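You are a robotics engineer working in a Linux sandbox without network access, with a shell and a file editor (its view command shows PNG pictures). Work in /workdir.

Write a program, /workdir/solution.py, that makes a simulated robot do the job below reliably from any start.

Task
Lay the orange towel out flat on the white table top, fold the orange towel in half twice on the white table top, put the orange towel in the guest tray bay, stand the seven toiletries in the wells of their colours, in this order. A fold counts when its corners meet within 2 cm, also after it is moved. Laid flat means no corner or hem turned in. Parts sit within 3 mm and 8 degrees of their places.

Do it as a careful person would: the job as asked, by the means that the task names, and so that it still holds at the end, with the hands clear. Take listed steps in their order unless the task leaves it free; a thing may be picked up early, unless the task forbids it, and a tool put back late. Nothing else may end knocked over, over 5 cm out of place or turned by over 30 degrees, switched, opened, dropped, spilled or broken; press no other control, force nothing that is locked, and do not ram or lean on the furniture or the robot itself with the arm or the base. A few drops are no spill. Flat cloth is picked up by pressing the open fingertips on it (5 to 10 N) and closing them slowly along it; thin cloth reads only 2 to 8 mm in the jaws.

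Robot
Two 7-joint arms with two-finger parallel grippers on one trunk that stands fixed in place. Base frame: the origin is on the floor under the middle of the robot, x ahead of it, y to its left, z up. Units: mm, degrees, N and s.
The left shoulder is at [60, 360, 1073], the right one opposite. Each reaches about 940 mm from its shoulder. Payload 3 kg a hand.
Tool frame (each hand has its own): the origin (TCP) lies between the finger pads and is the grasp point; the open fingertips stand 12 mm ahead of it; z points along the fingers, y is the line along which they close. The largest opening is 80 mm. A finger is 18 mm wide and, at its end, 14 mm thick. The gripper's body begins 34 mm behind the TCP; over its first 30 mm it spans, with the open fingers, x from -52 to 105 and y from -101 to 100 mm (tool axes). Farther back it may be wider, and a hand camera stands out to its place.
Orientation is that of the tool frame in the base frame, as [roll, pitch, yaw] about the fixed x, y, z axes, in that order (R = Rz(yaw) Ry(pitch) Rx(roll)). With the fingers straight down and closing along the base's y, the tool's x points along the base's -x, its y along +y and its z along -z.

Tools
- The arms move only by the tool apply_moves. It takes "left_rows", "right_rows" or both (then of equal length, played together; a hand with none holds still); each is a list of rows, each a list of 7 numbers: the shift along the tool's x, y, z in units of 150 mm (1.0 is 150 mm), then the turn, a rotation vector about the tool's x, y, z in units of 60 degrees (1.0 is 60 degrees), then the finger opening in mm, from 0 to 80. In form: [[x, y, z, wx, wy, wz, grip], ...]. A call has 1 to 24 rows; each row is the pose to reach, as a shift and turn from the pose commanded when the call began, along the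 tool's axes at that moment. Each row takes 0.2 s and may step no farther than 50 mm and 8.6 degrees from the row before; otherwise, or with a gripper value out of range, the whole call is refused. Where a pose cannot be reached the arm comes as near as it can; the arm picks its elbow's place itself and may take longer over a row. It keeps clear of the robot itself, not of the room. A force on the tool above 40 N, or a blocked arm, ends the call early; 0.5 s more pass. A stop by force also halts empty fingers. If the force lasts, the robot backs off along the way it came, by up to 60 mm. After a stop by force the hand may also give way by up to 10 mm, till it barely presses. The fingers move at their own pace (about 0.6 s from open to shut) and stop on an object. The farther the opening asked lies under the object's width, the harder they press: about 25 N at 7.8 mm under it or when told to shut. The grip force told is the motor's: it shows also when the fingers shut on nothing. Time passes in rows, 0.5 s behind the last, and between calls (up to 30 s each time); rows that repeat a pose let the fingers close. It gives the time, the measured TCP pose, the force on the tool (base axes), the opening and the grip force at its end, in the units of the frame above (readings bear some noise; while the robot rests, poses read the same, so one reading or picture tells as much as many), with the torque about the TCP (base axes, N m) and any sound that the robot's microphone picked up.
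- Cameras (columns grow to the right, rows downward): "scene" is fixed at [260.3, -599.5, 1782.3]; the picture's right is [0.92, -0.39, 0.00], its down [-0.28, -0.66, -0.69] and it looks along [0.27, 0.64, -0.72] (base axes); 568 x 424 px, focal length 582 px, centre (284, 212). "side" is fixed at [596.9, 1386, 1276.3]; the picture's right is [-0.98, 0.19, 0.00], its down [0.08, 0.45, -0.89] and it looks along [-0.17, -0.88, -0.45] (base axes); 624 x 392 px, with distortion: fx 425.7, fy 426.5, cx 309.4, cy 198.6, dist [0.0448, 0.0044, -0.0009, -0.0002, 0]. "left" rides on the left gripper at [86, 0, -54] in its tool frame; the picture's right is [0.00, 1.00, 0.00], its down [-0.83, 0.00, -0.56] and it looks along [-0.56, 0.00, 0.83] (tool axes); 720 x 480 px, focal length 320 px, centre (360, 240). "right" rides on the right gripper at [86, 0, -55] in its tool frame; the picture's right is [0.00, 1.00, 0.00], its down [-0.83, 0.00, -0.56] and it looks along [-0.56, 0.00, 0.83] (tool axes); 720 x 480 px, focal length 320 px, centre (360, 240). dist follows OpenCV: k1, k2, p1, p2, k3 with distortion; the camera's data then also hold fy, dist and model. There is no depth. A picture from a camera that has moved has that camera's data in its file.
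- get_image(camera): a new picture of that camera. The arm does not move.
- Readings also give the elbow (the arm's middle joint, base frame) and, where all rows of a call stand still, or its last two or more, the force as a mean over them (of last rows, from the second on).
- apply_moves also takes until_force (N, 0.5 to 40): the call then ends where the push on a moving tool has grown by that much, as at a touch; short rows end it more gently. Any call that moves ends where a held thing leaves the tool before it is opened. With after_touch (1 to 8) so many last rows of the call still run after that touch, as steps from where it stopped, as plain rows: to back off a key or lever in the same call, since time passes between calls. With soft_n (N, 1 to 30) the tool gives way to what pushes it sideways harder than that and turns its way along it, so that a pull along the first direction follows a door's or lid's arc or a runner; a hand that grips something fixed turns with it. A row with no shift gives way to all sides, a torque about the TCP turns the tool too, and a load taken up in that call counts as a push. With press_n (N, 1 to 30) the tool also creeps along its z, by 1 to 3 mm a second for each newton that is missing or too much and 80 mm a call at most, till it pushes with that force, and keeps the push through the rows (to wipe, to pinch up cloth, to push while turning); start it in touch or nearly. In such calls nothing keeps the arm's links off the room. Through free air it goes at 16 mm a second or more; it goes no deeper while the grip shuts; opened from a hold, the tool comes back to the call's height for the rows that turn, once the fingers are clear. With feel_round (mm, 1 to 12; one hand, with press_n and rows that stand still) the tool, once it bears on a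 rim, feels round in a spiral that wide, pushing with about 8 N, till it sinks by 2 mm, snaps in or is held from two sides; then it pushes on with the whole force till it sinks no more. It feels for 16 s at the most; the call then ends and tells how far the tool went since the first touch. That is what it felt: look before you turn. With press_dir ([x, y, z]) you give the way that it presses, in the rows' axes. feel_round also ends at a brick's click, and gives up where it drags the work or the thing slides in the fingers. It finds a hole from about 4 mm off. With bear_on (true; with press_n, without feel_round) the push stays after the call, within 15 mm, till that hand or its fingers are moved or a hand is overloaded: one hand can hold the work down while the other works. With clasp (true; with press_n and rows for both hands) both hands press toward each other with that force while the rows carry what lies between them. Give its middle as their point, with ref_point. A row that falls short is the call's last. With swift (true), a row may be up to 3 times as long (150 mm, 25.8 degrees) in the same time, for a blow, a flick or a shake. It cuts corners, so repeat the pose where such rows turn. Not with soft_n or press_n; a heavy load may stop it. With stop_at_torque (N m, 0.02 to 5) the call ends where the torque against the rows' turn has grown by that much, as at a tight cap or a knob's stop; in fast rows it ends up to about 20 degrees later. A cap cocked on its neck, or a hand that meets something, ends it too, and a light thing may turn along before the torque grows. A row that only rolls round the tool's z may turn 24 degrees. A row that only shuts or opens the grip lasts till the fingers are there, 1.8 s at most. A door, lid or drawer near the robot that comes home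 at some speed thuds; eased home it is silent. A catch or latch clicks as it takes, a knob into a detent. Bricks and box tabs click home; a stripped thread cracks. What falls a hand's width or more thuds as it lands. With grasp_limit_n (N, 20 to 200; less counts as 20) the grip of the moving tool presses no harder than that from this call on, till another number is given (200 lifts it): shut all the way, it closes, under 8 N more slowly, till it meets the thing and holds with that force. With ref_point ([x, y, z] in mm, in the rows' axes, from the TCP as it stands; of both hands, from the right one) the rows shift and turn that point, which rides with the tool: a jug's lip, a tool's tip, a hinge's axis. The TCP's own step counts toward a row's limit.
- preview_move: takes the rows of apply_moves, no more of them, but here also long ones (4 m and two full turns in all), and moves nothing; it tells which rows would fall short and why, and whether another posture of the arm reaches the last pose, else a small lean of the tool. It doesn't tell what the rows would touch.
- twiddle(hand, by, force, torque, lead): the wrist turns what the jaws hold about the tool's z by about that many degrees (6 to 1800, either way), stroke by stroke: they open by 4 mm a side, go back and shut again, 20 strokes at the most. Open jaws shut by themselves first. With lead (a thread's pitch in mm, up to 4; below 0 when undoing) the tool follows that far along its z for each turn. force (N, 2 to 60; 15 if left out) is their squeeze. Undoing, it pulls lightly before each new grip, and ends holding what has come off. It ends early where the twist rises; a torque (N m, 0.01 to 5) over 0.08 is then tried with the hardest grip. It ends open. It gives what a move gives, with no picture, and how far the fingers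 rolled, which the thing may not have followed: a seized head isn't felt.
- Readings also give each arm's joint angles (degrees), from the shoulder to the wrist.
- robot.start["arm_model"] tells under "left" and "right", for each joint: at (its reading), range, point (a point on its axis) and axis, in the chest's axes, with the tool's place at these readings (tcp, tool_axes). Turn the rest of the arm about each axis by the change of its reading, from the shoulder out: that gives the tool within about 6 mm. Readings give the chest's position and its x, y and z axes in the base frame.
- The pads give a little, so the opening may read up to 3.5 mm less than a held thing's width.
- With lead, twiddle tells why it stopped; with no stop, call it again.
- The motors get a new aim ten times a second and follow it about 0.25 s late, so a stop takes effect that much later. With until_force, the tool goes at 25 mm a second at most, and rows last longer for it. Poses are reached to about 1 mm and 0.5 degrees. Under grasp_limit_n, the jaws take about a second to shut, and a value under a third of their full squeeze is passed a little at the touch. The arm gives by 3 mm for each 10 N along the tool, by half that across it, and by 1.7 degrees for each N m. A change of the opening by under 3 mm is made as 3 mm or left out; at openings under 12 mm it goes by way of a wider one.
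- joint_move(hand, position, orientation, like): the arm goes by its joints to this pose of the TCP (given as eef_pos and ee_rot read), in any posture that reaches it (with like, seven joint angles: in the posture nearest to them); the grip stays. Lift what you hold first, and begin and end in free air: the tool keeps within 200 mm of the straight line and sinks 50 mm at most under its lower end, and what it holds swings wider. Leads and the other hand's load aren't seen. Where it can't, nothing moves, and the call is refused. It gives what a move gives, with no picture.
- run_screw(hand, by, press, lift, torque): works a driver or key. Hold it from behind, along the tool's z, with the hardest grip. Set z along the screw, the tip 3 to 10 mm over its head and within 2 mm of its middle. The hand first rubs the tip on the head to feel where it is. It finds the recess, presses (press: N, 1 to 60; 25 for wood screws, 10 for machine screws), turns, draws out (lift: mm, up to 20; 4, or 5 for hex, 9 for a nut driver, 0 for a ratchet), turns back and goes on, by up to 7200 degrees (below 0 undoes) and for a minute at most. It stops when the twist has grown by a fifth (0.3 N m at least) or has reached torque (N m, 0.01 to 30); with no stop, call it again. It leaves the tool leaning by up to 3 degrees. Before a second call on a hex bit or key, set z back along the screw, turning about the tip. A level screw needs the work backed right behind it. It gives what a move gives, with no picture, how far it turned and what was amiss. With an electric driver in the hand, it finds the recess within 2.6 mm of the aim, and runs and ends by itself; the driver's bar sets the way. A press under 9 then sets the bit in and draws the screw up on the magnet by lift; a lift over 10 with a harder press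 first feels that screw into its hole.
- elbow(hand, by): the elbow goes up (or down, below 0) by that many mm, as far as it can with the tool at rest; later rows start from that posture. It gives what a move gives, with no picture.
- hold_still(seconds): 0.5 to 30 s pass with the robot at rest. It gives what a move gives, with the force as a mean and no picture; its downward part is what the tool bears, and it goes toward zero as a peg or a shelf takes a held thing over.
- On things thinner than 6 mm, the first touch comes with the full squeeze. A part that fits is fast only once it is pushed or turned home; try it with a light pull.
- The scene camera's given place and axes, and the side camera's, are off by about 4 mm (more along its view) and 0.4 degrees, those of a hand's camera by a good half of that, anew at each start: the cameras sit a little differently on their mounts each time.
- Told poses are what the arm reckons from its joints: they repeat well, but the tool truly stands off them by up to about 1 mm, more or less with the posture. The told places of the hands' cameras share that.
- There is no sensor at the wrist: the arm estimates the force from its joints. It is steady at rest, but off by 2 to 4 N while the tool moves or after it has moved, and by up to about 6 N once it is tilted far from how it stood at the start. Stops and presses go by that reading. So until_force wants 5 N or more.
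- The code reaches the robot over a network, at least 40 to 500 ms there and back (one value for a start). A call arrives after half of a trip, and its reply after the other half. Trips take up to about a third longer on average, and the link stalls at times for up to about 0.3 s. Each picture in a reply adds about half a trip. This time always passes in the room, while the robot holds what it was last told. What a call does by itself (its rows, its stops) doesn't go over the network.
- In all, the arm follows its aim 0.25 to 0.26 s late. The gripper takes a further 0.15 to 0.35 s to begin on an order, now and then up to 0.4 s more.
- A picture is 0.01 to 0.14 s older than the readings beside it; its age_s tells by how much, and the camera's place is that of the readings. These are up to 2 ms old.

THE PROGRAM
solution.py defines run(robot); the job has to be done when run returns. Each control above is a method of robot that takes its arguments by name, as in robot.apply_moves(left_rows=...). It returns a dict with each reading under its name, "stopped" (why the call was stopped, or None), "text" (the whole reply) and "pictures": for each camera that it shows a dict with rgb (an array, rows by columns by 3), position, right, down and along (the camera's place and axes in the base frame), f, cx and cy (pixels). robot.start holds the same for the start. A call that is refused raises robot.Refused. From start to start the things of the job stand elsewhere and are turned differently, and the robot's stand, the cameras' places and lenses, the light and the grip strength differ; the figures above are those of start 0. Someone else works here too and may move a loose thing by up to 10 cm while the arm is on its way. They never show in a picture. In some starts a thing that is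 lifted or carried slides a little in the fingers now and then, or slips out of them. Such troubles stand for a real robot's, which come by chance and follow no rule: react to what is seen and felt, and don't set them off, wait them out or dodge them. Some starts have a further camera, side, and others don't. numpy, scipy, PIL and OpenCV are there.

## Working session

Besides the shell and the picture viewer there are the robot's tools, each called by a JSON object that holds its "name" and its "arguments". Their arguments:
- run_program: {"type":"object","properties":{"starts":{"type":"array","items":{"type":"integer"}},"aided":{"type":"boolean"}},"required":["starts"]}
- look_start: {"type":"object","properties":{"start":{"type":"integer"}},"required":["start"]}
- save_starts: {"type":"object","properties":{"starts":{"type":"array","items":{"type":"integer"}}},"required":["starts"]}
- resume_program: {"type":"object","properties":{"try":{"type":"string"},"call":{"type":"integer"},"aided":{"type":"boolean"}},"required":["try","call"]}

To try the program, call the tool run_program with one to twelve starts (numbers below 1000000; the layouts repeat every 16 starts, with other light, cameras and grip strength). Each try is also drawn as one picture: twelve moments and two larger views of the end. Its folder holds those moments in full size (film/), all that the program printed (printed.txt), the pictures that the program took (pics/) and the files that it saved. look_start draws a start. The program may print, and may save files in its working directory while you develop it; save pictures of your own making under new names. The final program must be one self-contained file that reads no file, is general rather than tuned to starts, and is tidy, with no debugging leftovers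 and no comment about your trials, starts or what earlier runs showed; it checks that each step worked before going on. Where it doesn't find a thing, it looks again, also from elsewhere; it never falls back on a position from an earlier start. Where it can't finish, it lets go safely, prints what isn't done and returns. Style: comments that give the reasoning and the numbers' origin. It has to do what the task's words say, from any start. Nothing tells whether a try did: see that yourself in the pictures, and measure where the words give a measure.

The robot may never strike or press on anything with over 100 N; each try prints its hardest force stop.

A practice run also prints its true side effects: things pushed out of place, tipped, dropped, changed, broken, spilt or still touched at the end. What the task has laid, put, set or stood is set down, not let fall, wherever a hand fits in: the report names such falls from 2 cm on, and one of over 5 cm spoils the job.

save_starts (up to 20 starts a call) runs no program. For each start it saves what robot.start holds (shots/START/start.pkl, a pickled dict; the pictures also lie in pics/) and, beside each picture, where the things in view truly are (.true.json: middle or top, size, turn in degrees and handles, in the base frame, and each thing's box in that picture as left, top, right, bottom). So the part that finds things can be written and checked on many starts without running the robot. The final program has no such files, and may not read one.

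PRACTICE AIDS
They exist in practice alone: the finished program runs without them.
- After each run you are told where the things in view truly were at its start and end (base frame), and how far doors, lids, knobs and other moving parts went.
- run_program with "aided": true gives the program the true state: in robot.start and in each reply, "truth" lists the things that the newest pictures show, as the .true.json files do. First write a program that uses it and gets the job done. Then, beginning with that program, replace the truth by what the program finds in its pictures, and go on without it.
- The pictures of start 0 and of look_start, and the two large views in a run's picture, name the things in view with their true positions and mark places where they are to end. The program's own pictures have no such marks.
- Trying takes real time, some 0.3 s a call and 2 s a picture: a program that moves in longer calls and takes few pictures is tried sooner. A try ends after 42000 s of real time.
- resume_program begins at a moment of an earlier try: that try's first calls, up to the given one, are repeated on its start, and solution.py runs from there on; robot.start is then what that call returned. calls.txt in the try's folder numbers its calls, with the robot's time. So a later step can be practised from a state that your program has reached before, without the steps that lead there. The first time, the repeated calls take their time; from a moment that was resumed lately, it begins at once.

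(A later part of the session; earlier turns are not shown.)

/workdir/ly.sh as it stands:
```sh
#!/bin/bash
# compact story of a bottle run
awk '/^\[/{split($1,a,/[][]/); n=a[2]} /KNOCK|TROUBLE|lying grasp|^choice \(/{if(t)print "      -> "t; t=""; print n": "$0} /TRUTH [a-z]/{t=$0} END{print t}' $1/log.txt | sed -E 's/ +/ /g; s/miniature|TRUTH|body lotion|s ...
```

{"name": "run_program", "arguments": {"starts": [1,2,4,7,9,11], "aided": true}}

```text
start 1: the program ran to its end; ended at 1713 s after 806 calls; force stops 0; side effects: none; picture: runs/056_start1/film.png
truly, at the start (base frame, mm): orange towel middle [577.0, 56.0, 762.0], its own corners [[526.0, 19.0, 743.0], [616.0, -50.0, 744.0], [628.0, 205.0, 744.0], [507.0, 12.0, 760.0]], 25% lying open; white table top top [665.0, -60.0, 740.0], turned -90.0 degrees; guest tray bay top [540.0, -318.0, 746.0], turned -90.0 degrees; green shampoo miniature middle [824.0, -285.0, 782.0], turned -127.0 degrees; yellow conditioner miniature middle [835.0, -74.0, 782.0], turned 84.0 degrees; blue shower gel miniature middle [728.0, -164.0, 777.0], turned 76.0 degrees; pink body lotion miniature middle [848.0, -455.0, 777.0], turned 170.0 degrees; purple bath foam miniature middle [841.0, -349.0, 785.0], turned -29.0 degrees; white hand wash miniature middle [888.0, -296.0, 779.0], turned -32.0 degrees; red face cream pot middle [749.0, -223.0, 765.0], turned 104.0 degrees; hand towel middle [932.0, -105.0, 965.0], its own corners [[937.0, -246.0, 828.0], [944.0, 35.0, 835.0], [924.0, 27.0, 853.0], [924.0, -244.0, 859.0]], 8% lying open
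truly, at the end (base frame, mm): orange towel middle [577.0, 56.0, 762.0], its own corners [[526.0, 19.0, 743.0], [616.0, -50.0, 744.0], [628.0, 205.0, 744.0], [507.0, 12.0, 760.0]], 25% lying open; white table top top [665.0, -60.0, 740.0], turned -90.0 degrees; guest tray bay top [540.0, -318.0, 746.0], turned -90.0 degrees; green shampoo miniature middle [675.0, -467.0, 788.0], turned -127.0 degrees; yellow conditioner miniature middle [630.0, -468.0, 788.0], turned 113.0 degrees; blue shower gel miniature middle [585.0, -468.0, 783.0], turned 53.0 degrees; pink body lotion miniature middle [540.0, -467.0, 783.0], turned 170.0 degrees; purple bath foam miniature middle [674.0, -414.0, 93.0], turned -59.0 degrees; white hand wash miniature middle [450.0, -468.0, 785.0], turned -91.0 degrees; red face cream pot middle [405.0, -468.0, 771.0], turned 103.0 degrees; bamboo guest tray middle [540.0, -350.0, 753.0], turned -90.0 degrees
CRASH Trouble('these toiletries are not in their wells: purple')

start 2: the program ran to its end; ended at 1619 s after 628 calls; force stops 0; side effects: gt hand wash on the floor; picture: runs/056_start2/film.png
truly, at the start (base frame, mm): orange towel middle [484.0, 142.0, 763.0], its own corners [[437.0, 98.0, 743.0], [525.0, 34.0, 745.0], [534.0, 290.0, 744.0], [413.0, 103.0, 769.0]], 25% lying open; white table top top [565.0, 40.0, 740.0], turned -90.0 degrees; guest tray bay top [440.0, -218.0, 746.0], turned -90.0 degrees; green shampoo miniature middle [712.0, 6.0, 782.0], turned -133.0 degrees; yellow conditioner miniature middle [801.0, -186.0, 782.0], turned 49.0 degrees; blue shower gel miniature middle [690.0, -220.0, 777.0], turned 156.0 degrees; pink body lotion miniature middle [605.0, -490.0, 777.0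], turned 99.0 degrees; purple bath foam miniature middle [830.0, -397.0, 785.0], turned -3.0 degrees; white hand wash miniature middle [547.0, -37.0, 779.0], turned -98.0 degrees; red face cream pot middle [719.0, -88.0, 765.0], turned -110.0 degrees; bamboo guest tray middle [440.0, -250.0, 753.0], turned -90.0 degrees; hand towel middle [832.0, -6.0, 965.0], its own corners [[837.0, -146.0, 828.0], [844.0, 135.0, 835.0], [824.0, 127.0, 853.0], [824.0, -144.0, 859.0]], 8% lying open
truly, at the end (base frame, mm): orange towel middle [484.0, 142.0, 763.0], its own corners [[437.0, 98.0, 743.0], [525.0, 34.0, 745.0], [534.0, 290.0, 744.0], [413.0, 103.0, 769.0]], 25% lying open; white table top top [565.0, 40.0, 740.0], turned -90.0 degrees; guest tray bay top [440.0, -218.0, 746.0], turned -90.0 degrees; green shampoo miniature middle [575.0, -367.0, 788.0], turned -134.0 degrees; yellow conditioner miniature middle [530.0, -368.0, 788.0], turned 59.0 degrees; blue shower gel miniature middle [485.0, -368.0, 783.0], turned -164.0 degrees; pink body lotion miniature middle [440.0, -368.0, 783.0], turned 99.0 degrees; purple bath foam miniature middle [713.0, -409.0, 785.0], turned 9.0 degrees; white hand wash miniature middle [455.0, -948.0, 14.0], turned -79.0 degrees; red face cream pot middle [305.0, -367.0, 771.0], turned -133.0 degrees; bamboo guest tray middle [440.0, -250.0, 753.0], turned -90.0 degrees
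CRASH Trouble('these toiletries are not in their wells: purple, white')

start 4: the program ran to its end; ended at 567 s after 231 calls; force stops 0; side effects: none; picture: runs/056_start4/film.png
truly, at the start (base frame, mm): orange towel middle [546.0, 115.0, 761.0], its own corners [[492.0, 69.0, 743.0], [594.0, 17.0, 743.0], [601.0, 267.0, 744.0], [427.0, 85.0, 743.0]], 27% lying open; white table top top [615.0, -10.0, 740.0], turned -90.0 degrees; guest tray bay top [490.0, -268.0, 746.0], turned -90.0 degrees; green shampoo miniature middle [695.0, -14.0, 782.0], turned -179.0 degrees; yellow conditioner miniature middle [671.0, -111.0, 782.0], turned 55.0 degrees; blue shower gel miniature middle [787.0, -310.0, 777.0], turned 160.0 degrees; pink body lotion miniature middle [589.0, -523.0, 777.0], turned 6.0 degrees; purple bath foam miniature middle [720.0, 46.0, 785.0], turned 2.0 degrees; white hand wash miniature middle [787.0, 59.0, 779.0], turned -153.0 degrees; red face cream pot middle [775.0, -203.0, 765.0], turned -80.0 degrees; bamboo guest tray middle [490.0, -300.0, 753.0], turned -90.0 degrees; hand towel middle [882.0, -56.0, 965.0], its own corners [[887.0, -196.0, 828.0], [894.0, 85.0, 835.0], [874.0, 77.0, 853.0], [874.0, -194.0, 859.0]], 8% lying open
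truly, at the end (base frame, mm): orange towel middle [546.0, 115.0, 761.0], its own corners [[492.0, 69.0, 743.0], [594.0, 17.0, 743.0], [601.0, 267.0, 744.0], [427.0, 85.0, 743.0]], 27% lying open; white table top top [615.0, -10.0, 740.0], turned -90.0 degrees; guest tray bay top [490.0, -268.0, 746.0], turned -90.0 degrees; green shampoo miniature middle [626.0, -418.0, 788.0], turned 177.0 degrees; yellow conditioner miniature middle [580.0, -418.0, 788.0], turned 13.0 degrees; blue shower gel miniature middle [535.0, -418.0, 783.0], turned 159.0 degrees; pink body lotion miniature middle [491.0, -418.0, 783.0], turned 8.0 degrees; purple bath foam miniature middle [445.0, -418.0, 790.0], turned 42.0 degrees; white hand wash miniature middle [400.0, -417.0, 785.0], turned -113.0 degrees; red face cream pot middle [355.0, -417.0, 771.0], turned 49.0 degrees; bamboo guest tray middle [490.0, -300.0, 753.0], turned -90.0 degrees; folded pyjama top middle [537.0, 743.0, 771.0], turned -89.0 degrees

start 7: the program ran to its end; ended at 445 s after 216 calls; force stops 1, the hardest at 40 N; side effects: none; picture: runs/056_start7/film.png
truly, at the start (base frame, mm): orange towel middle [614.0, 132.0, 762.0], its own corners [[567.0, 91.0, 743.0], [654.0, 28.0, 746.0], [674.0, 274.0, 744.0], [499.0, 113.0, 747.0]], 25% lying open; white table top top [665.0, 40.0, 740.0], turned -90.0 degrees; guest tray bay top [540.0, -218.0, 746.0], turned -90.0 degrees; green shampoo miniature middle [776.0, -479.0, 782.0], turned 21.0 degrees; yellow conditioner miniature middle [830.0, -80.0, 782.0], turned -157.0 degrees; blue shower gel miniature middle [708.0, -464.0, 777.0], turned -96.0 degrees; pink body lotion miniature middle [887.0, -230.0, 777.0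], turned -93.0 degrees; purple bath foam miniature middle [627.0, -34.0, 785.0], turned -129.0 degrees; white hand wash miniature middle [833.0, -169.0, 779.0], turned 66.0 degrees; red face cream pot middle [844.0, -293.0, 765.0], turned 17.0 degrees
truly, at the end (base frame, mm): orange towel middle [614.0, 132.0, 762.0], its own corners [[567.0, 91.0, 743.0], [654.0, 28.0, 746.0], [674.0, 274.0, 744.0], [499.0, 113.0, 747.0]], 25% lying open; white table top top [665.0, 40.0, 740.0], turned -90.0 degrees; guest tray bay top [540.0, -218.0, 746.0], turned -90.0 degrees; green shampoo miniature middle [676.0, -367.0, 788.0], turned 21.0 degrees; yellow conditioner miniature middle [630.0, -367.0, 788.0], turned -33.0 degrees; blue shower gel miniature middle [586.0, -367.0, 783.0], turned -76.0 degrees; pink body lotion miniature middle [539.0, -368.0, 783.0], turned -63.0 degrees; purple bath foam miniature middle [495.0, -367.0, 790.0], turned 153.0 degrees; white hand wash miniature middle [451.0, -368.0, 785.0], turned 26.0 degrees; red face cream pot middle [406.0, -367.0, 771.0], turned 60.0 degrees; bamboo guest tray middle [540.0, -250.0, 753.0], turned -90.0 degrees; folded pyjama top middle [587.0, 793.0, 771.0], turned -89.0 degrees; folded pyjama top middle [590.0, 798.0, 750.0], turned -91.0 degrees

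start 9: the program ran to its end; ended at 466 s after 210 calls; force stops 0; side effects: none; picture: runs/056_start9/film.png
truly, at the start (base frame, mm): orange towel middle [511.0, 182.0, 760.0], its own corners [[444.0, 150.0, 743.0], [528.0, 68.0, 743.0], [594.0, 318.0, 744.0], [397.0, 205.0, 769.0]], 28% lying open; white table top top [615.0, -10.0, 740.0], turned -90.0 degrees; guest tray bay top [490.0, -268.0, 746.0], turned -90.0 degrees; green shampoo miniature middle [718.0, -147.0, 782.0], turned 12.0 degrees; yellow conditioner miniature middle [623.0, -101.0, 782.0], turned 28.0 degrees; blue shower gel miniature middle [706.0, -87.0, 777.0], turned 73.0 degrees; pink body lotion miniature middle [783.0, -281.0, 777.0], turned -7.0 degrees; purple bath foam miniature middle [753.0, -488.0, 785.0], turned 145.0 degrees; white hand wash miniature middle [695.0, -252.0, 779.0], turned -70.0 degrees; red face cream pot middle [791.0, -223.0, 765.0], turned 129.0 degrees; hand towel middle [882.0, -56.0, 965.0], its own corners [[887.0, -196.0, 828.0], [894.0, 85.0, 835.0], [874.0, 77.0, 853.0], [874.0, -194.0, 859.0]], 8% lying open
truly, at the end (base frame, mm): orange towel middle [511.0, 182.0, 760.0], its own corners [[444.0, 150.0, 743.0], [528.0, 68.0, 743.0], [594.0, 318.0, 744.0], [397.0, 205.0, 769.0]], 28% lying open; white table top top [615.0, -10.0, 740.0], turned -90.0 degrees; guest tray bay top [490.0, -268.0, 746.0], turned -90.0 degrees; green shampoo miniature middle [625.0, -417.0, 788.0], turned -17.0 degrees; yellow conditioner miniature middle [580.0, -418.0, 788.0], turned -167.0 degrees; blue shower gel miniature middle [535.0, -417.0, 783.0], turned 73.0 degrees; pink body lotion miniature middle [491.0, -417.0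, 783.0], turned 63.0 degrees; purple bath foam miniature middle [444.0, -418.0, 790.0], turned -175.0 degrees; white hand wash miniature middle [400.0, -417.0, 785.0], turned -29.0 degrees; red face cream pot middle [354.0, -417.0, 771.0], turned -81.0 degrees; bamboo guest tray middle [490.0, -300.0, 753.0], turned -90.0 degrees; folded pyjama top middle [537.0, 743.0, 771.0], turned -89.0 degrees; folded pyjama top middle [540.0, 748.0, 750.0], turned -91.0 degrees

start 11: the program ran to its end; ended at 567 s after 279 calls; force stops 0; side effects: none; picture: runs/056_start11/film.png
truly, at the start (base frame, mm): orange towel middle [479.0, 157.0, 759.0], its own corners [[443.0, 102.0, 743.0], [538.0, 50.0, 747.0], [512.0, 310.0, 744.0], [312.0, 180.0, 744.0]], 33% lying open; white table top top [615.0, -60.0, 740.0], turned -90.0 degrees; guest tray bay top [490.0, -318.0, 746.0], turned -90.0 degrees; green shampoo miniature middle [600.0, -561.0, 782.0], turned 118.0 degrees; yellow conditioner miniature middle [744.0, -355.0, 782.0], turned 34.0 degrees; blue shower gel miniature middle [877.0, -425.0, 777.0], turned 71.0 degrees; pink body lotion miniature middle [846.0, -256.0, 777.0], turned -168.0 degrees; purple bath foam miniature middle [680.0, -150.0, 785.0], turned -50.0 degrees; white hand wash miniature middle [732.0, 17.0, 779.0], turned -22.0 degrees; red face cream pot middle [699.0, -80.0, 765.0], turned 75.0 degrees; bamboo guest tray middle [490.0, -350.0, 753.0], turned -90.0 degrees
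truly, at the end (base frame, mm): orange towel middle [479.0, 157.0, 759.0], its own corners [[443.0, 102.0, 743.0], [538.0, 50.0, 747.0], [512.0, 310.0, 744.0], [312.0, 180.0, 744.0]], 33% lying open; white table top top [615.0, -60.0, 740.0], turned -90.0 degrees; guest tray bay top [490.0, -318.0, 746.0], turned -90.0 degrees; green shampoo miniature middle [625.0, -468.0, 788.0], turned -172.0 degrees; yellow conditioner miniature middle [580.0, -467.0, 788.0], turned 34.0 degrees; blue shower gel miniature middle [473.0, -530.0, 756.0], turned 96.0 degrees; pink body lotion miniature middle [489.0, -467.0, 783.0], turned 142.0 degrees; purple bath foam miniature middle [445.0, -468.0, 790.0], turned -9.0 degrees; white hand wash miniature middle [400.0, -468.0, 785.0], turned -63.0 degrees; red face cream pot middle [355.0, -468.0, 771.0], turned 36.0 degrees; bamboo guest tray middle [490.0, -350.0, 753.0], turned -90.0 degrees; folded pyjama top middle [537.0, 693.0, 771.0], turned -89.0 degrees; folded pyjama top middle [540.0, 698.0, 750.0], turned -91.0 degrees
CRASH Trouble('these toiletries are not in their wells: blue')
```

```bash
cd /workdir; for s in 1 2 11 4 7 9; do echo == $s; ./ly.sh runs/056_start$s | uniq -f1 | head -24; done
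```

```text
== 1

26: KNOCK purple 0 [ 443.4 -527.5] 62.06  ->  purple   [674, -414, 93.0] 90
56: KNOCK blue 0 [ 488.8 -550.3] -95.72  ->  blue   [489, -564, 756.0] 90
82: KNOCKED
101: choice ('green', 'right', 0) ['blue']  ->  green   [675, -467, 788.0] 0
133: choice ('red', 'right', 0) ['blue']  ->  red  [404, -468, 772.0] 0
166: choice ('pink', 'right', 0) ['blue']
168: TROUBLE no clear way to grasp the pink bottle
189: choice ('pink', 'right', 12) ['blue']  ->  pink   [540, -467, 784.0] 0
222: choice ('yellow', 'right', 12) ['blue']  ->  yellow   [630, -468, 788.0] 0
259: choice ('white', 'right', 22) ['blue']  ->  white   [451, -468, 785.0] 0
298: lying grasp 4.83 20 right [ 487.1 -573.2 756.5 84.8 1.8 19.9 48. ]  ->  blue   [814, -504, 777.0] 0
330: choice ('blue', 'right', 0) []
  blue   [585, -468, 783.0] 0

== 2

20: KNOCK white 0 [ 475.7 -426.5] 51.4  ->  white   [455, -948, 14.0] 90
49: KNOCK red 0 [ 552.4 -421. ] 59.71  ->  red  [570, -440, 757.0] 90
72: KNOCKED
72: choice ('pink', 'right', 0) ['white', 'red']  ->  pink   [440, -368, 784.0] 0
85: choice ('blue', 'right', 0) ['white', 'red']  ->  blue   [485, -368, 783.0] 0
100: choice ('green', 'right', 0) ['white', 'red']  ->  green   [575, -367, 788.0] 0
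115: choice ('yellow', 'right', 22) ['white', 'red']  ->  yellow   [530, -368, 788.0] 0
134: TROUBLE the white bottle is not where it was
154: choice ('red', 'right', -25) ['white']
156: TROUBLE the red bottle is not where it was
160: lying grasp 36.28 18 right [ 564.3 -447.2 757. 71.7 5.6 17.1 61.9]  ->  red  [709, -486, 757.0] 90
174: lying grasp 4.34 20 right [ 704. -496.6 757. 70.1 6.8 18.8 50. ]  ->  red  [712, -490, 765.0] 0
187: choice ('red', 'right', 30) ['white']  ->  red  [305, -367, 771.0] 0
205: TROUBLE the white bottle is not where it was  ->  purple   [711, -408, 785.0] 0
259: TROUBLE the white bottle is not where it was
282: TROUBLE the white bottle is not where it was  ->  purple   [713, -408, 785.0] 0
388: TROUBLE the white bottle is not where it was
455: TROUBLE the white bottle is not where it was  ->  purple   [714, -407, 785.0] 0
528: TROUBLE the white bottle is not where it was
551: TROUBLE the white bottle is not where it was  ->  purple   [713, -409, 785.0] 0
605: TROUBLE the white bottle is not where it was

== 11

19: KNOCK blue 0 [ 465.3 -531.5] 5.24  ->  blue   [473, -530, 756.0] 90
40: KNOCK red 0 [ 378.4 -542.7] -5.4  ->  red  [418, -589, 765.0] 0
44: TROUBLE in knock a bottle slipped in the fingers
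54: KNOCKED
54: choice ('yellow', 'right', 0) ['blue']  ->  yellow   [580, -467, 788.0] 0
67: choice ('green', 'right', 0) ['blue']  ->  green   [626, -468, 788.0] 0
81: choice ('red', 'right', -15) ['blue']  ->  red  [355, -468, 771.0] 0
94: choice ('white', 'right', 0) ['blue']  ->  white   [401, -468, 785.0] 0
109: choice ('pink', 'right', 30) ['blue']  ->  pink   [489, -468, 783.0] 1
125: choice ('purple', 'right', 0) ['blue']  ->  purple   [445, -469, 791.0] 1
145: TROUBLE the lying blue bottle cannot be grasped

== 4

20: KNOCK green 0 [ 438.4 -497.1] -45.46  ->  yellow   [671, -109, 782.0] 0
38: KNOCK yellow 2 [ 716.2 -397.1] -75.27  ->  yellow   [717, -403, 754.0] 90
50: KNOCKED
50: choice ('blue', 'right', 0) ['green', 'yellow']  ->  blue   [535, -418, 783.0] 0
63: choice ('pink', 'right', 0) ['green', 'yellow']  ->  pink   [492, -418, 783.0] 1
77: choice ('red', 'right', 12) ['green', 'yellow']  ->  red  [355, -417, 771.0] 0
98: choice ('white', 'left', 22) ['green', 'yellow']  ->  white   [785, 59, 779.0] 0
110: TROUBLE a bottle slipped in the fingers
121: choice ('white', 'right', 22) ['green', 'yellow']
123: TROUBLE no clear way to grasp the white bottle
125: choice ('white', 'left', 30) ['green', 'yellow']  ->  white   [400, -417, 785.0] 0
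141: choice ('purple', 'right', 0) ['green', 'yellow']  ->  purple   [445, -418, 790.0] 0
161: lying grasp 19.24 20 right [ 458.9 -514.1 756.5 135.3 -14.2 14.1 44. ]  ->  green   [768, -245, 782.0] 0
175: choice ('green', 'right', 0) ['yellow']  ->  green   [626, -418, 788.0] 0
190: lying grasp 29.19 0 right [ 719.7 -415.2 756.5 -50.6 0. -0. 55.3]  ->  yellow   [769, -406, 754.0] 90
203: lying grasp 4.84 20 right [ 766.3 -418.8 756.5 85.3 1.6 19.9 44. ]  ->  yellow   [768, -425, 782.0] 0
215: choice ('yellow', 'right', 0) []
  yellow   [580, -418, 788.0] 0

== 7

20: KNOCK yellow 0 [ 571.8 -440.5] 17.47  ->  purple   [627, -32, 785.0] 0
36: KNOCK purple 2 [ 802.8 -355. ] 114.37  ->  purple   [800, -353, 753.0] 90
47: KNOCKED
47: choice ('green', 'right', 0) ['yellow', 'purple']  ->  green   [676, -367, 788.0] 0
60: choice ('blue', 'right', 0) ['yellow', 'purple']  ->  blue   [586, -367, 783.0] 0
73: choice ('red', 'right', 12) ['yellow', 'purple']  ->  red  [406, -367, 771.0] 0
94: choice ('white', 'right', 12) ['yellow', 'purple']  ->  white   [451, -367, 785.0] 0
110: choice ('pink', 'right', 22) ['yellow', 'purple']  ->  pink   [539, -368, 783.0] 0
129: lying grasp 43.8 18 right [ 555.8 -445.3 756.5 43.5 13.1 12.4 55.3]  ->  yellow   [424, 26, 754.0] 90
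143: lying grasp 17.14 0 right [ 812.4 -376.9 756.5 -64.3 0. -0. 41. ]  ->  purple   [815, -404, 753.0] 90
157: lying grasp 2.68 20 left [410.2 31.4 756.5 -20.4 18.7 -7. 44. ]  ->  yellow   [425, 42, 782.0] 0
169: choice ('yellow', 'right', 0) ['purple']  ->  yellow   [630, -367, 788.0] 0
187: lying grasp 4.49 20 right [ 810.7 -418.2 756.5 74.6 5.3 19.3 41. ]  ->  purple   [817, -408, 785.0] 0
199: choice ('purple', 'right', 0) []
  purple   [495, -367, 790.0] 0

== 9

20: KNOCK green 2 [ 703. -442.1] 112.27  ->  green   [707, -432, 754.0] 90
36: KNOCK yellow 0 [ 564.4 -473.6] 68.63  ->  yellow   [670, -571, 754.0] 90
47: KNOCKED
47: choice ('blue', 'right', 0) ['green', 'yellow']  ->  blue   [536, -417, 783.0] 0
61: choice ('pink', 'right', 0) ['green', 'yellow']  ->  pink   [491, -417, 783.0] 0
76: choice ('red', 'right', 12) ['green', 'yellow']  ->  red  [354, -417, 771.0] 1
93: choice ('white', 'right', 0) ['green', 'yellow']  ->  white   [400, -417, 785.0] 0
110: choice ('purple', 'right', 0) ['green', 'yellow']  ->  purple   [444, -418, 791.0] 0
127: lying grasp 17.34 0 right [ 714.6 -456.2 756.5 -70.3 0. -0. 44. ]  ->  green   [765, -433, 754.0] 90
140: lying grasp 16.64 0 right [ 678.4 -560.5 756.5 49.1 0. 0. 44. ]  ->  yellow   [659, -515, 754.0] 90
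153: lying grasp 4.79 20 right [ 761.9 -419.4 756.5 -83.8 2.1 -19.9 44. ]  ->  green   [766, -427, 782.0] 0
166: choice ('green', 'right', 0) ['yellow']  ->  green   [625, -417, 789.0] 0
181: lying grasp 6.5 20 right [ 668.8 -524.8 756.5 135.1 -14.2 14.1 44. ]  ->  yellow   [735, -517, 782.0] 0
194: choice ('yellow', 'right', 0) []
  yellow   [581, -418, 788.0] 1
```

```bash
cd /workdir && cat build.sh && wc -l p/*.py && cat p/a_arms.py
```

```text
#!/bin/bash
cd /workdir; cat p/a_arms.py p/b_see.py p/c_room.py p/d_outline.py p/e_bottles.py p/f_*.py p/t_dev.py $1 > solution.py; python3 -m pyflakes solution.py 2>/dev/null; python3 -c "import ast;ast.parse(open('solution.py').read())"
   303 p/a_arms.py
   392 p/b_see.py
   200 p/c_room.py
    61 p/d_outline.py
   444 p/e_bottles.py
   502 p/f_towel.py
     8 p/t_bottles.py
    22 p/t_carry.py
    39 p/t_dev.py
    10 p/t_flat.py
    15 p/t_fold2.py
    21 p/t_full.py
    34 p/t_knock.py
     8 p/t_lying.py
    19 p/t_probe.py
    16 p/t_rel.py
    19 p/t_survey.py
    21 p/t_towel.py
  2134 total
"""Lay out and fold the orange towel, put it in the tray's bay, stand the toiletries in their wells.

Lengths are in mm and angles in degrees, in the robot's base frame. Everything is found with the two
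hand cameras, and is looked at again just before it is touched, since loose things may be moved.
"""
import collections
import contextlib
import itertools
import operator

import cv2
import numpy as np
from scipy import ndimage, optimize, sparse, spatial
from scipy.spatial.transform import Rotation

HANDS = ('left', 'right')
SIDE = {'left': 1, 'right': -1}
OTHER = {'left': 'right', 'right': 'left'}
SHOULDER = {'left': np.array([60., 360, 1073]), 'right': np.array([60., -360, 1073])}
CAMERA = np.array([85.5, 0, -54])   # a hand camera's place in the tool frame
CAMERA_TILT = 34.2                  # angle between its view and the fingers
TABLE = 740.                        # height of the table top
TRAVEL = TABLE + 150                # fingertips at this height clear everything that stands on the table
WIDTH, LENGTH, LAYER = 295., 477., 3.   # the flat towel's size, as measured in pictures, and its thickness
CHEAPEST = operator.itemgetter(0)       # of options that begin with their cost


class Trouble(Exception):
    """A step went wrong; the caller looks again and retries, or gives up."""


# ---------------------------------------------------------------- geometry

def norm(v):
    return float(np.linalg.norm(v))


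def unit(v):
    return np.array(v, float) / max(norm(v), 1e-9)


def bearing(v):
    return np.degrees(np.arctan2(v[1], v[0]))


def heading(angle):
    return np.array([np.cos(np.radians(angle)), np.sin(np.radians(angle))])


def normal(v):
    """v turned left by a right angle."""
    return np.array([-v[1], v[0]])


def wrap(angle, middle=0.):
    return (angle - middle + 180) % 360 - 180 + middle


# A pose is [x, y, z, yaw, lean_x, lean_y, grip]. At yaw 0 the fingers close along the base's y and the
# camera is on the robot's side. The lean tells where the fingers point, in degrees from straight down.
# Yaw is kept unwrapped, so that interpolating it never winds the wrist through its end stop.

def axes(pose):
    lean = Rotation.from_rotvec([pose[5], -pose[4], 0], degrees=True)
    return (lean * Rotation.from_euler('z', pose[3], degrees=True)).as_matrix() @ np.diag([-1., 1, -1])


def lifted(pose, by, grip=None):
    pose = pose + by * np.eye(7)[2]
    pose[6] = pose[6] if grip is None else grip
    return pose


def pitched(point, yaw, pitch, grip):
    """A pose that leans about the jaws' closing line; the camera sinks with a pitch above 0."""
    return np.array([*point, yaw, *(pitch * heading(yaw)), grip])


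def middle_yaw(hand, xy):
    """The yaw at which the last joint (range -209 to 119) is in the middle of its travel."""
    return bearing(np.asarray(xy[:2]) - SHOULDER[hand][:2]) - 45 * SIDE[hand]


def easy_yaw(hand, xy, yaw, limit=140):
    """This yaw, or the one opposite (the jaws are symmetric) if the wrist would be near its stop."""
    middle = middle_yaw(hand, xy)
    return wrap(yaw if abs(wrap(yaw - middle)) < limit else yaw + 180, middle)


def stretch(hand, pose):
    """Distance from shoulder to wrist, which lies 207 behind the TCP and 88 off the tool's axis."""
    z = axes(pose)[:, 2]
    w = pose[:3] - SHOULDER[hand] - 207 * z
    return norm(w - 88 * unit(w - (w @ z) * z))


def in_reach(hand, pose):
    """Upper arm and forearm span 719 when straight and 241 when the elbow is as shut as the robot lets it go.

    The robot also keeps the wrist some 220 away from the other shoulder.
    """
    return 243 < stretch(hand, pose) < 708 and norm(pose[:3] - 207 * axes(pose)[:, 2] - SHOULDER[OTHER[hand]]) > 240


def least_lean(hand, point):
    """The smallest lean toward or away from the shoulder with which the hand reaches a point."""
    out = unit(point[:2] - SHOULDER[hand][:2])
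    for angle in sorted(range(-40, 61, 2), key=abs):
        if 246 < stretch(hand, np.array([*point[:3], 0, *(angle * out), 0])) < 705:
            break
    return angle * out


def round_shoulder(hand, pose):
    """The pose, moved outward if the elbow would have to shut too far for it."""
    pose = pose.copy()
    while stretch(hand, pose) < 243:
        pose[:2] += 2 * unit(pose[:2] - SHOULDER[hand][:2])
    return pose


# ---------------------------------------------------------------- arms

class Arms:
    """Moves the hands through absolute poses and keeps track of what was commanded."""

    def __init__(self, robot):
        self.robot = robot
        self.reply = robot.hold_still(seconds=.5)
        self.pose = {hand: self.measured(hand) for hand in HANDS}
        for hand in HANDS:
            self.pose[hand][6] = 0 if self.reply[hand + '_gripper_force'] > 10 else min(80, round(self.gap(hand)))
        self.free_x = 660.      # up to here a hand can turn and lean without meeting the wall's rail
        self.mount = {}         # each hand camera's mounting error, found in its first picture

    def gap(self, hand):
        return self.reply[hand + '_finger_gap']

    def measured(self, hand):
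        turn = Rotation.from_euler('xyz', self.reply[hand + '_ee_rot'], degrees=True).as_matrix()
        point, z = np.array(self.reply[hand + '_eef_pos']), turn[:, 2]
        lean = unit(z[:2]) * np.degrees(np.arctan2(norm(z[:2]), -z[2]))
        x = Rotation.from_rotvec([-lean[1], lean[0], 0], degrees=True).apply(turn[:, 0])
        return np.array([*point, wrap(bearing(-x), middle_yaw(hand, point)), *lean, 0.])

    def sync(self, hand):
        self.pose[hand][:6] = self.measured(hand)[:6]

    @staticmethod
    def changed(hand, pose, xy=None, z=None, yaw=None, lean=None, grip=None):
        """A copy of the pose with some parts replaced; a moved hand leans as little as it can."""
        pose = pose.copy()
        for where, value in ((slice(0, 2), xy), (2, z), (3, yaw), (slice(4, 6), lean), (6, grip)):
            if value is not None:
                pose[where] = value
        if lean is None and (xy is not None or z is not None):
            pose[4:6] = least_lean(hand, pose)
        return pose

    def plan(self, ways, step):
        """Cuts the hands' ways into rows of at most `step` mm and 7.8 degrees (the limit is 8.6)."""
        rows, last = [], {hand: self.pose[hand] for hand in ways}
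        for marks in zip(*ways.values()):
            goal = {hand: self.changed(hand, last[hand], **mark) if isinstance(mark, dict) else np.array(mark, float)
                    for hand, mark in zip(ways, marks)}
            moves = [goal[hand] - last[hand] for hand in ways]
            count = int(np.ceil(max(max(1, norm(d[:3]) / step, norm(d[3:6]) / 7.8) for d in moves) - 1e-6))
            rows += [{hand: last[hand] + d * (i + 1) / count for hand, d in zip(ways, moves)} for i in range(count)]
            last = goal
        return rows

    def relative(self, hand, pose):
        back = axes(self.pose[hand]).T
        turn = Rotation.from_matrix(back @ axes(pose)).as_rotvec(degrees=True)
        return [float(v) for v in (*(back @ (pose - self.pose[hand])[:3] / 150), *(turn / 60), np.clip(pose[6], 0, 80))]

    def move(self, ways, step=45., least_gap=None, **options):
        """Takes each hand along its way, a list of poses or of changes to the pose before.

        Returns why the robot stopped early, or None. A stop that was not asked for raises Trouble.
        With least_gap, the way ends as soon as the fingers are found to have closed past that.
        """
        rows = self.plan(ways, step)
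        rows = self.plan({hand: [round_shoulder(hand, row[hand]) for row in rows] for hand in ways}, step + 2)
        while rows:
            batch, rows = rows[:24], rows[24:]
            try:
                self.reply = self.robot.apply_moves(
                    **{hand + '_rows': [self.relative(hand, row[hand]) for row in batch] for hand in ways}, **options)
            except self.robot.Refused as refusal:
                raise Trouble(f'a move was refused: {refusal}') from refusal
            stopped = self.reply['stopped']
            for hand in ways:
                self.pose[hand] = batch[-1][hand].copy()
                if stopped or 'press_n' in options:
                    self.sync(hand)
            if least_gap and any(self.gap(hand) < least_gap for hand in ways):
                return 'slipped'
            if not stopped:
                if any(norm((self.measured(hand) - self.pose[hand])[:3]) > 20 for hand in ways):
                    log([l for l in self.reply['text'].split('\n') if 'short' in l])
                    for hand in ways:
                        self.raise_elbow(hand)
                    raise Trouble('the arm fell short of its aim')
                continue
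            if 'left the' not in stopped:
                if options.keys() & {'until_force', 'feel_round'}:
                    return stopped
                raise Trouble(f'the arm was stopped: {stopped}')
            # Cloth settling in the jaws is also told as a loss, so finish the way and judge afterwards.
            done = np.argmin([sum(norm((row[h] - self.pose[h])[:6]) + .1 * abs(row[h][6] - self.gap(h)) for h in ways)
                              for row in batch])
            rest = batch[min(done + 1, len(batch) - 1):] + rows
            for hand in ways:
                self.pose[hand][6] = batch[done][hand][6]
            rows = self.plan({hand: [row[hand] for row in rest] for hand in ways}, step)
        return None

    def can_follow(self, hand, *way):
        rows = self.plan({hand: list(way)}, 150)
        rows = [self.relative(hand, rows[i][hand]) for i in np.unique(np.linspace(0, len(rows) - 1, 24).round().astype(int))]
        text = self.robot.preview_move(**{hand + '_rows': rows})['text']
        log('PREVIEW', text)
        return 'short by' not in text

    def go(self, hand, *way, **options):
        return self.move({hand: list(way)}, **options)

    def withdrawn(self, hand):
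        """The way up to travel height and back from the wall, without turning."""
        up = self.pose[hand].copy()
        up[2] = max(up[2], TRAVEL)
        back = up.copy()
        back[0] = min(back[0], self.free_x)
        if not in_reach(hand, back):
            back[4:6] = least_lean(hand, back)
        return [up, back]

    def park(self, *hands):
        """Out to the hand's own side, where it hinders neither the other arm nor its view."""
        spots = {hand: np.array([340., 680 * SIDE[hand]]) for hand in hands}
        ways = {hand: self.withdrawn(hand) + [dict(xy=spot, z=TABLE + 280, yaw=0, grip=80)]
                for hand, spot in spots.items() if norm(self.pose[hand][:2] - spot) > 10}
        for hand in ways:
            self.unwind(hand)
            ways[hand][:2] = self.withdrawn(hand)
        if ways:
            self.move(ways)

    def raise_elbow(self, hand):
        with contextlib.suppress(self.robot.Refused):
            self.reply = self.robot.elbow(hand=hand, by=200)
        self.sync(hand)

    def unwind(self, hand, always=False):
        """Elbow and forearm drift sideways over many moves, toward their stops; this sets them upright again."""
        joints = self.reply[hand + '_joint angles']
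        if abs(joints[2]) < 55 and abs(joints[4]) < 85 and not always:
            return
        with contextlib.suppress(Trouble):
            self.go(hand, *self.withdrawn(hand))
            self.go(hand, lifted(self.pose[hand], max(TABLE + 230 - self.pose[hand][2], 0)))
        out = np.clip(bearing(self.pose[hand][:2] - SHOULDER[hand][:2]), -45, 45)
        spot = SHOULDER[hand][:2] + 430 * heading(out)
        try:
            self.reply = self.robot.joint_move(hand=hand, position=[*spot.tolist(), TABLE + 260], orientation=[180, 0, 180],
                                               like=[float(out), -10, 0, 140, 0, 50, float(out)])
        except self.robot.Refused:
            self.raise_elbow(hand)
        self.sync(hand)

    def make_room(self, hand, xy):
        """Parks the other hand if it is empty and near the place where this one is going."""
        other = OTHER[hand]
        if self.pose[other][6] > 10 and SIDE[other] * (self.pose[other][1] - xy[1]) < 450:
            self.park(other)

    @staticmethod
    def viewpoint(xy, height, pitch=0., yaw=0.):
        """The pose that puts the camera over xy, looking `pitch` away from straight down toward `yaw`."""
        pose = pitched(np.zeros(3), yaw, pitch - CAMERA_TILT, 80)
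        pose[:3] = np.array([*xy, TABLE + height]) - axes(pose) @ CAMERA
        return pose

    def picture(self, hand):
        shot = self.robot.get_image(camera=hand)['pictures'][hand]
        if hand not in self.mount and self.gap(hand) > 79:
            self.mount[hand] = Picture(shot).mount()
        return Picture(shot, self.gap(hand), self.mount.get(hand, np.zeros(4)))

    def look(self, hand, xy, height, pitch=0., yaw=0.):
        """A picture from over xy, or from as near to that as the arm gets, aimed at the same spot."""
        aim = xy + height * np.tan(np.radians(pitch)) * heading(yaw)
        for back in range(0, 400, 15):
            eye = xy + back * unit(SHOULDER[hand][:2] - xy)
            pose = self.viewpoint(eye, height, np.degrees(np.arctan((aim - eye) @ heading(yaw) / height)), yaw)
            if stretch(hand, pose) < 690 and pose[0] < self.free_x + 30:
                break
        self.unwind(hand)
        self.make_room(hand, xy)
        self.go(hand, *self.withdrawn(hand), pose, pose)    # the repeated row lets the arm settle
        self.sync(hand)
        return self.picture(hand)
```

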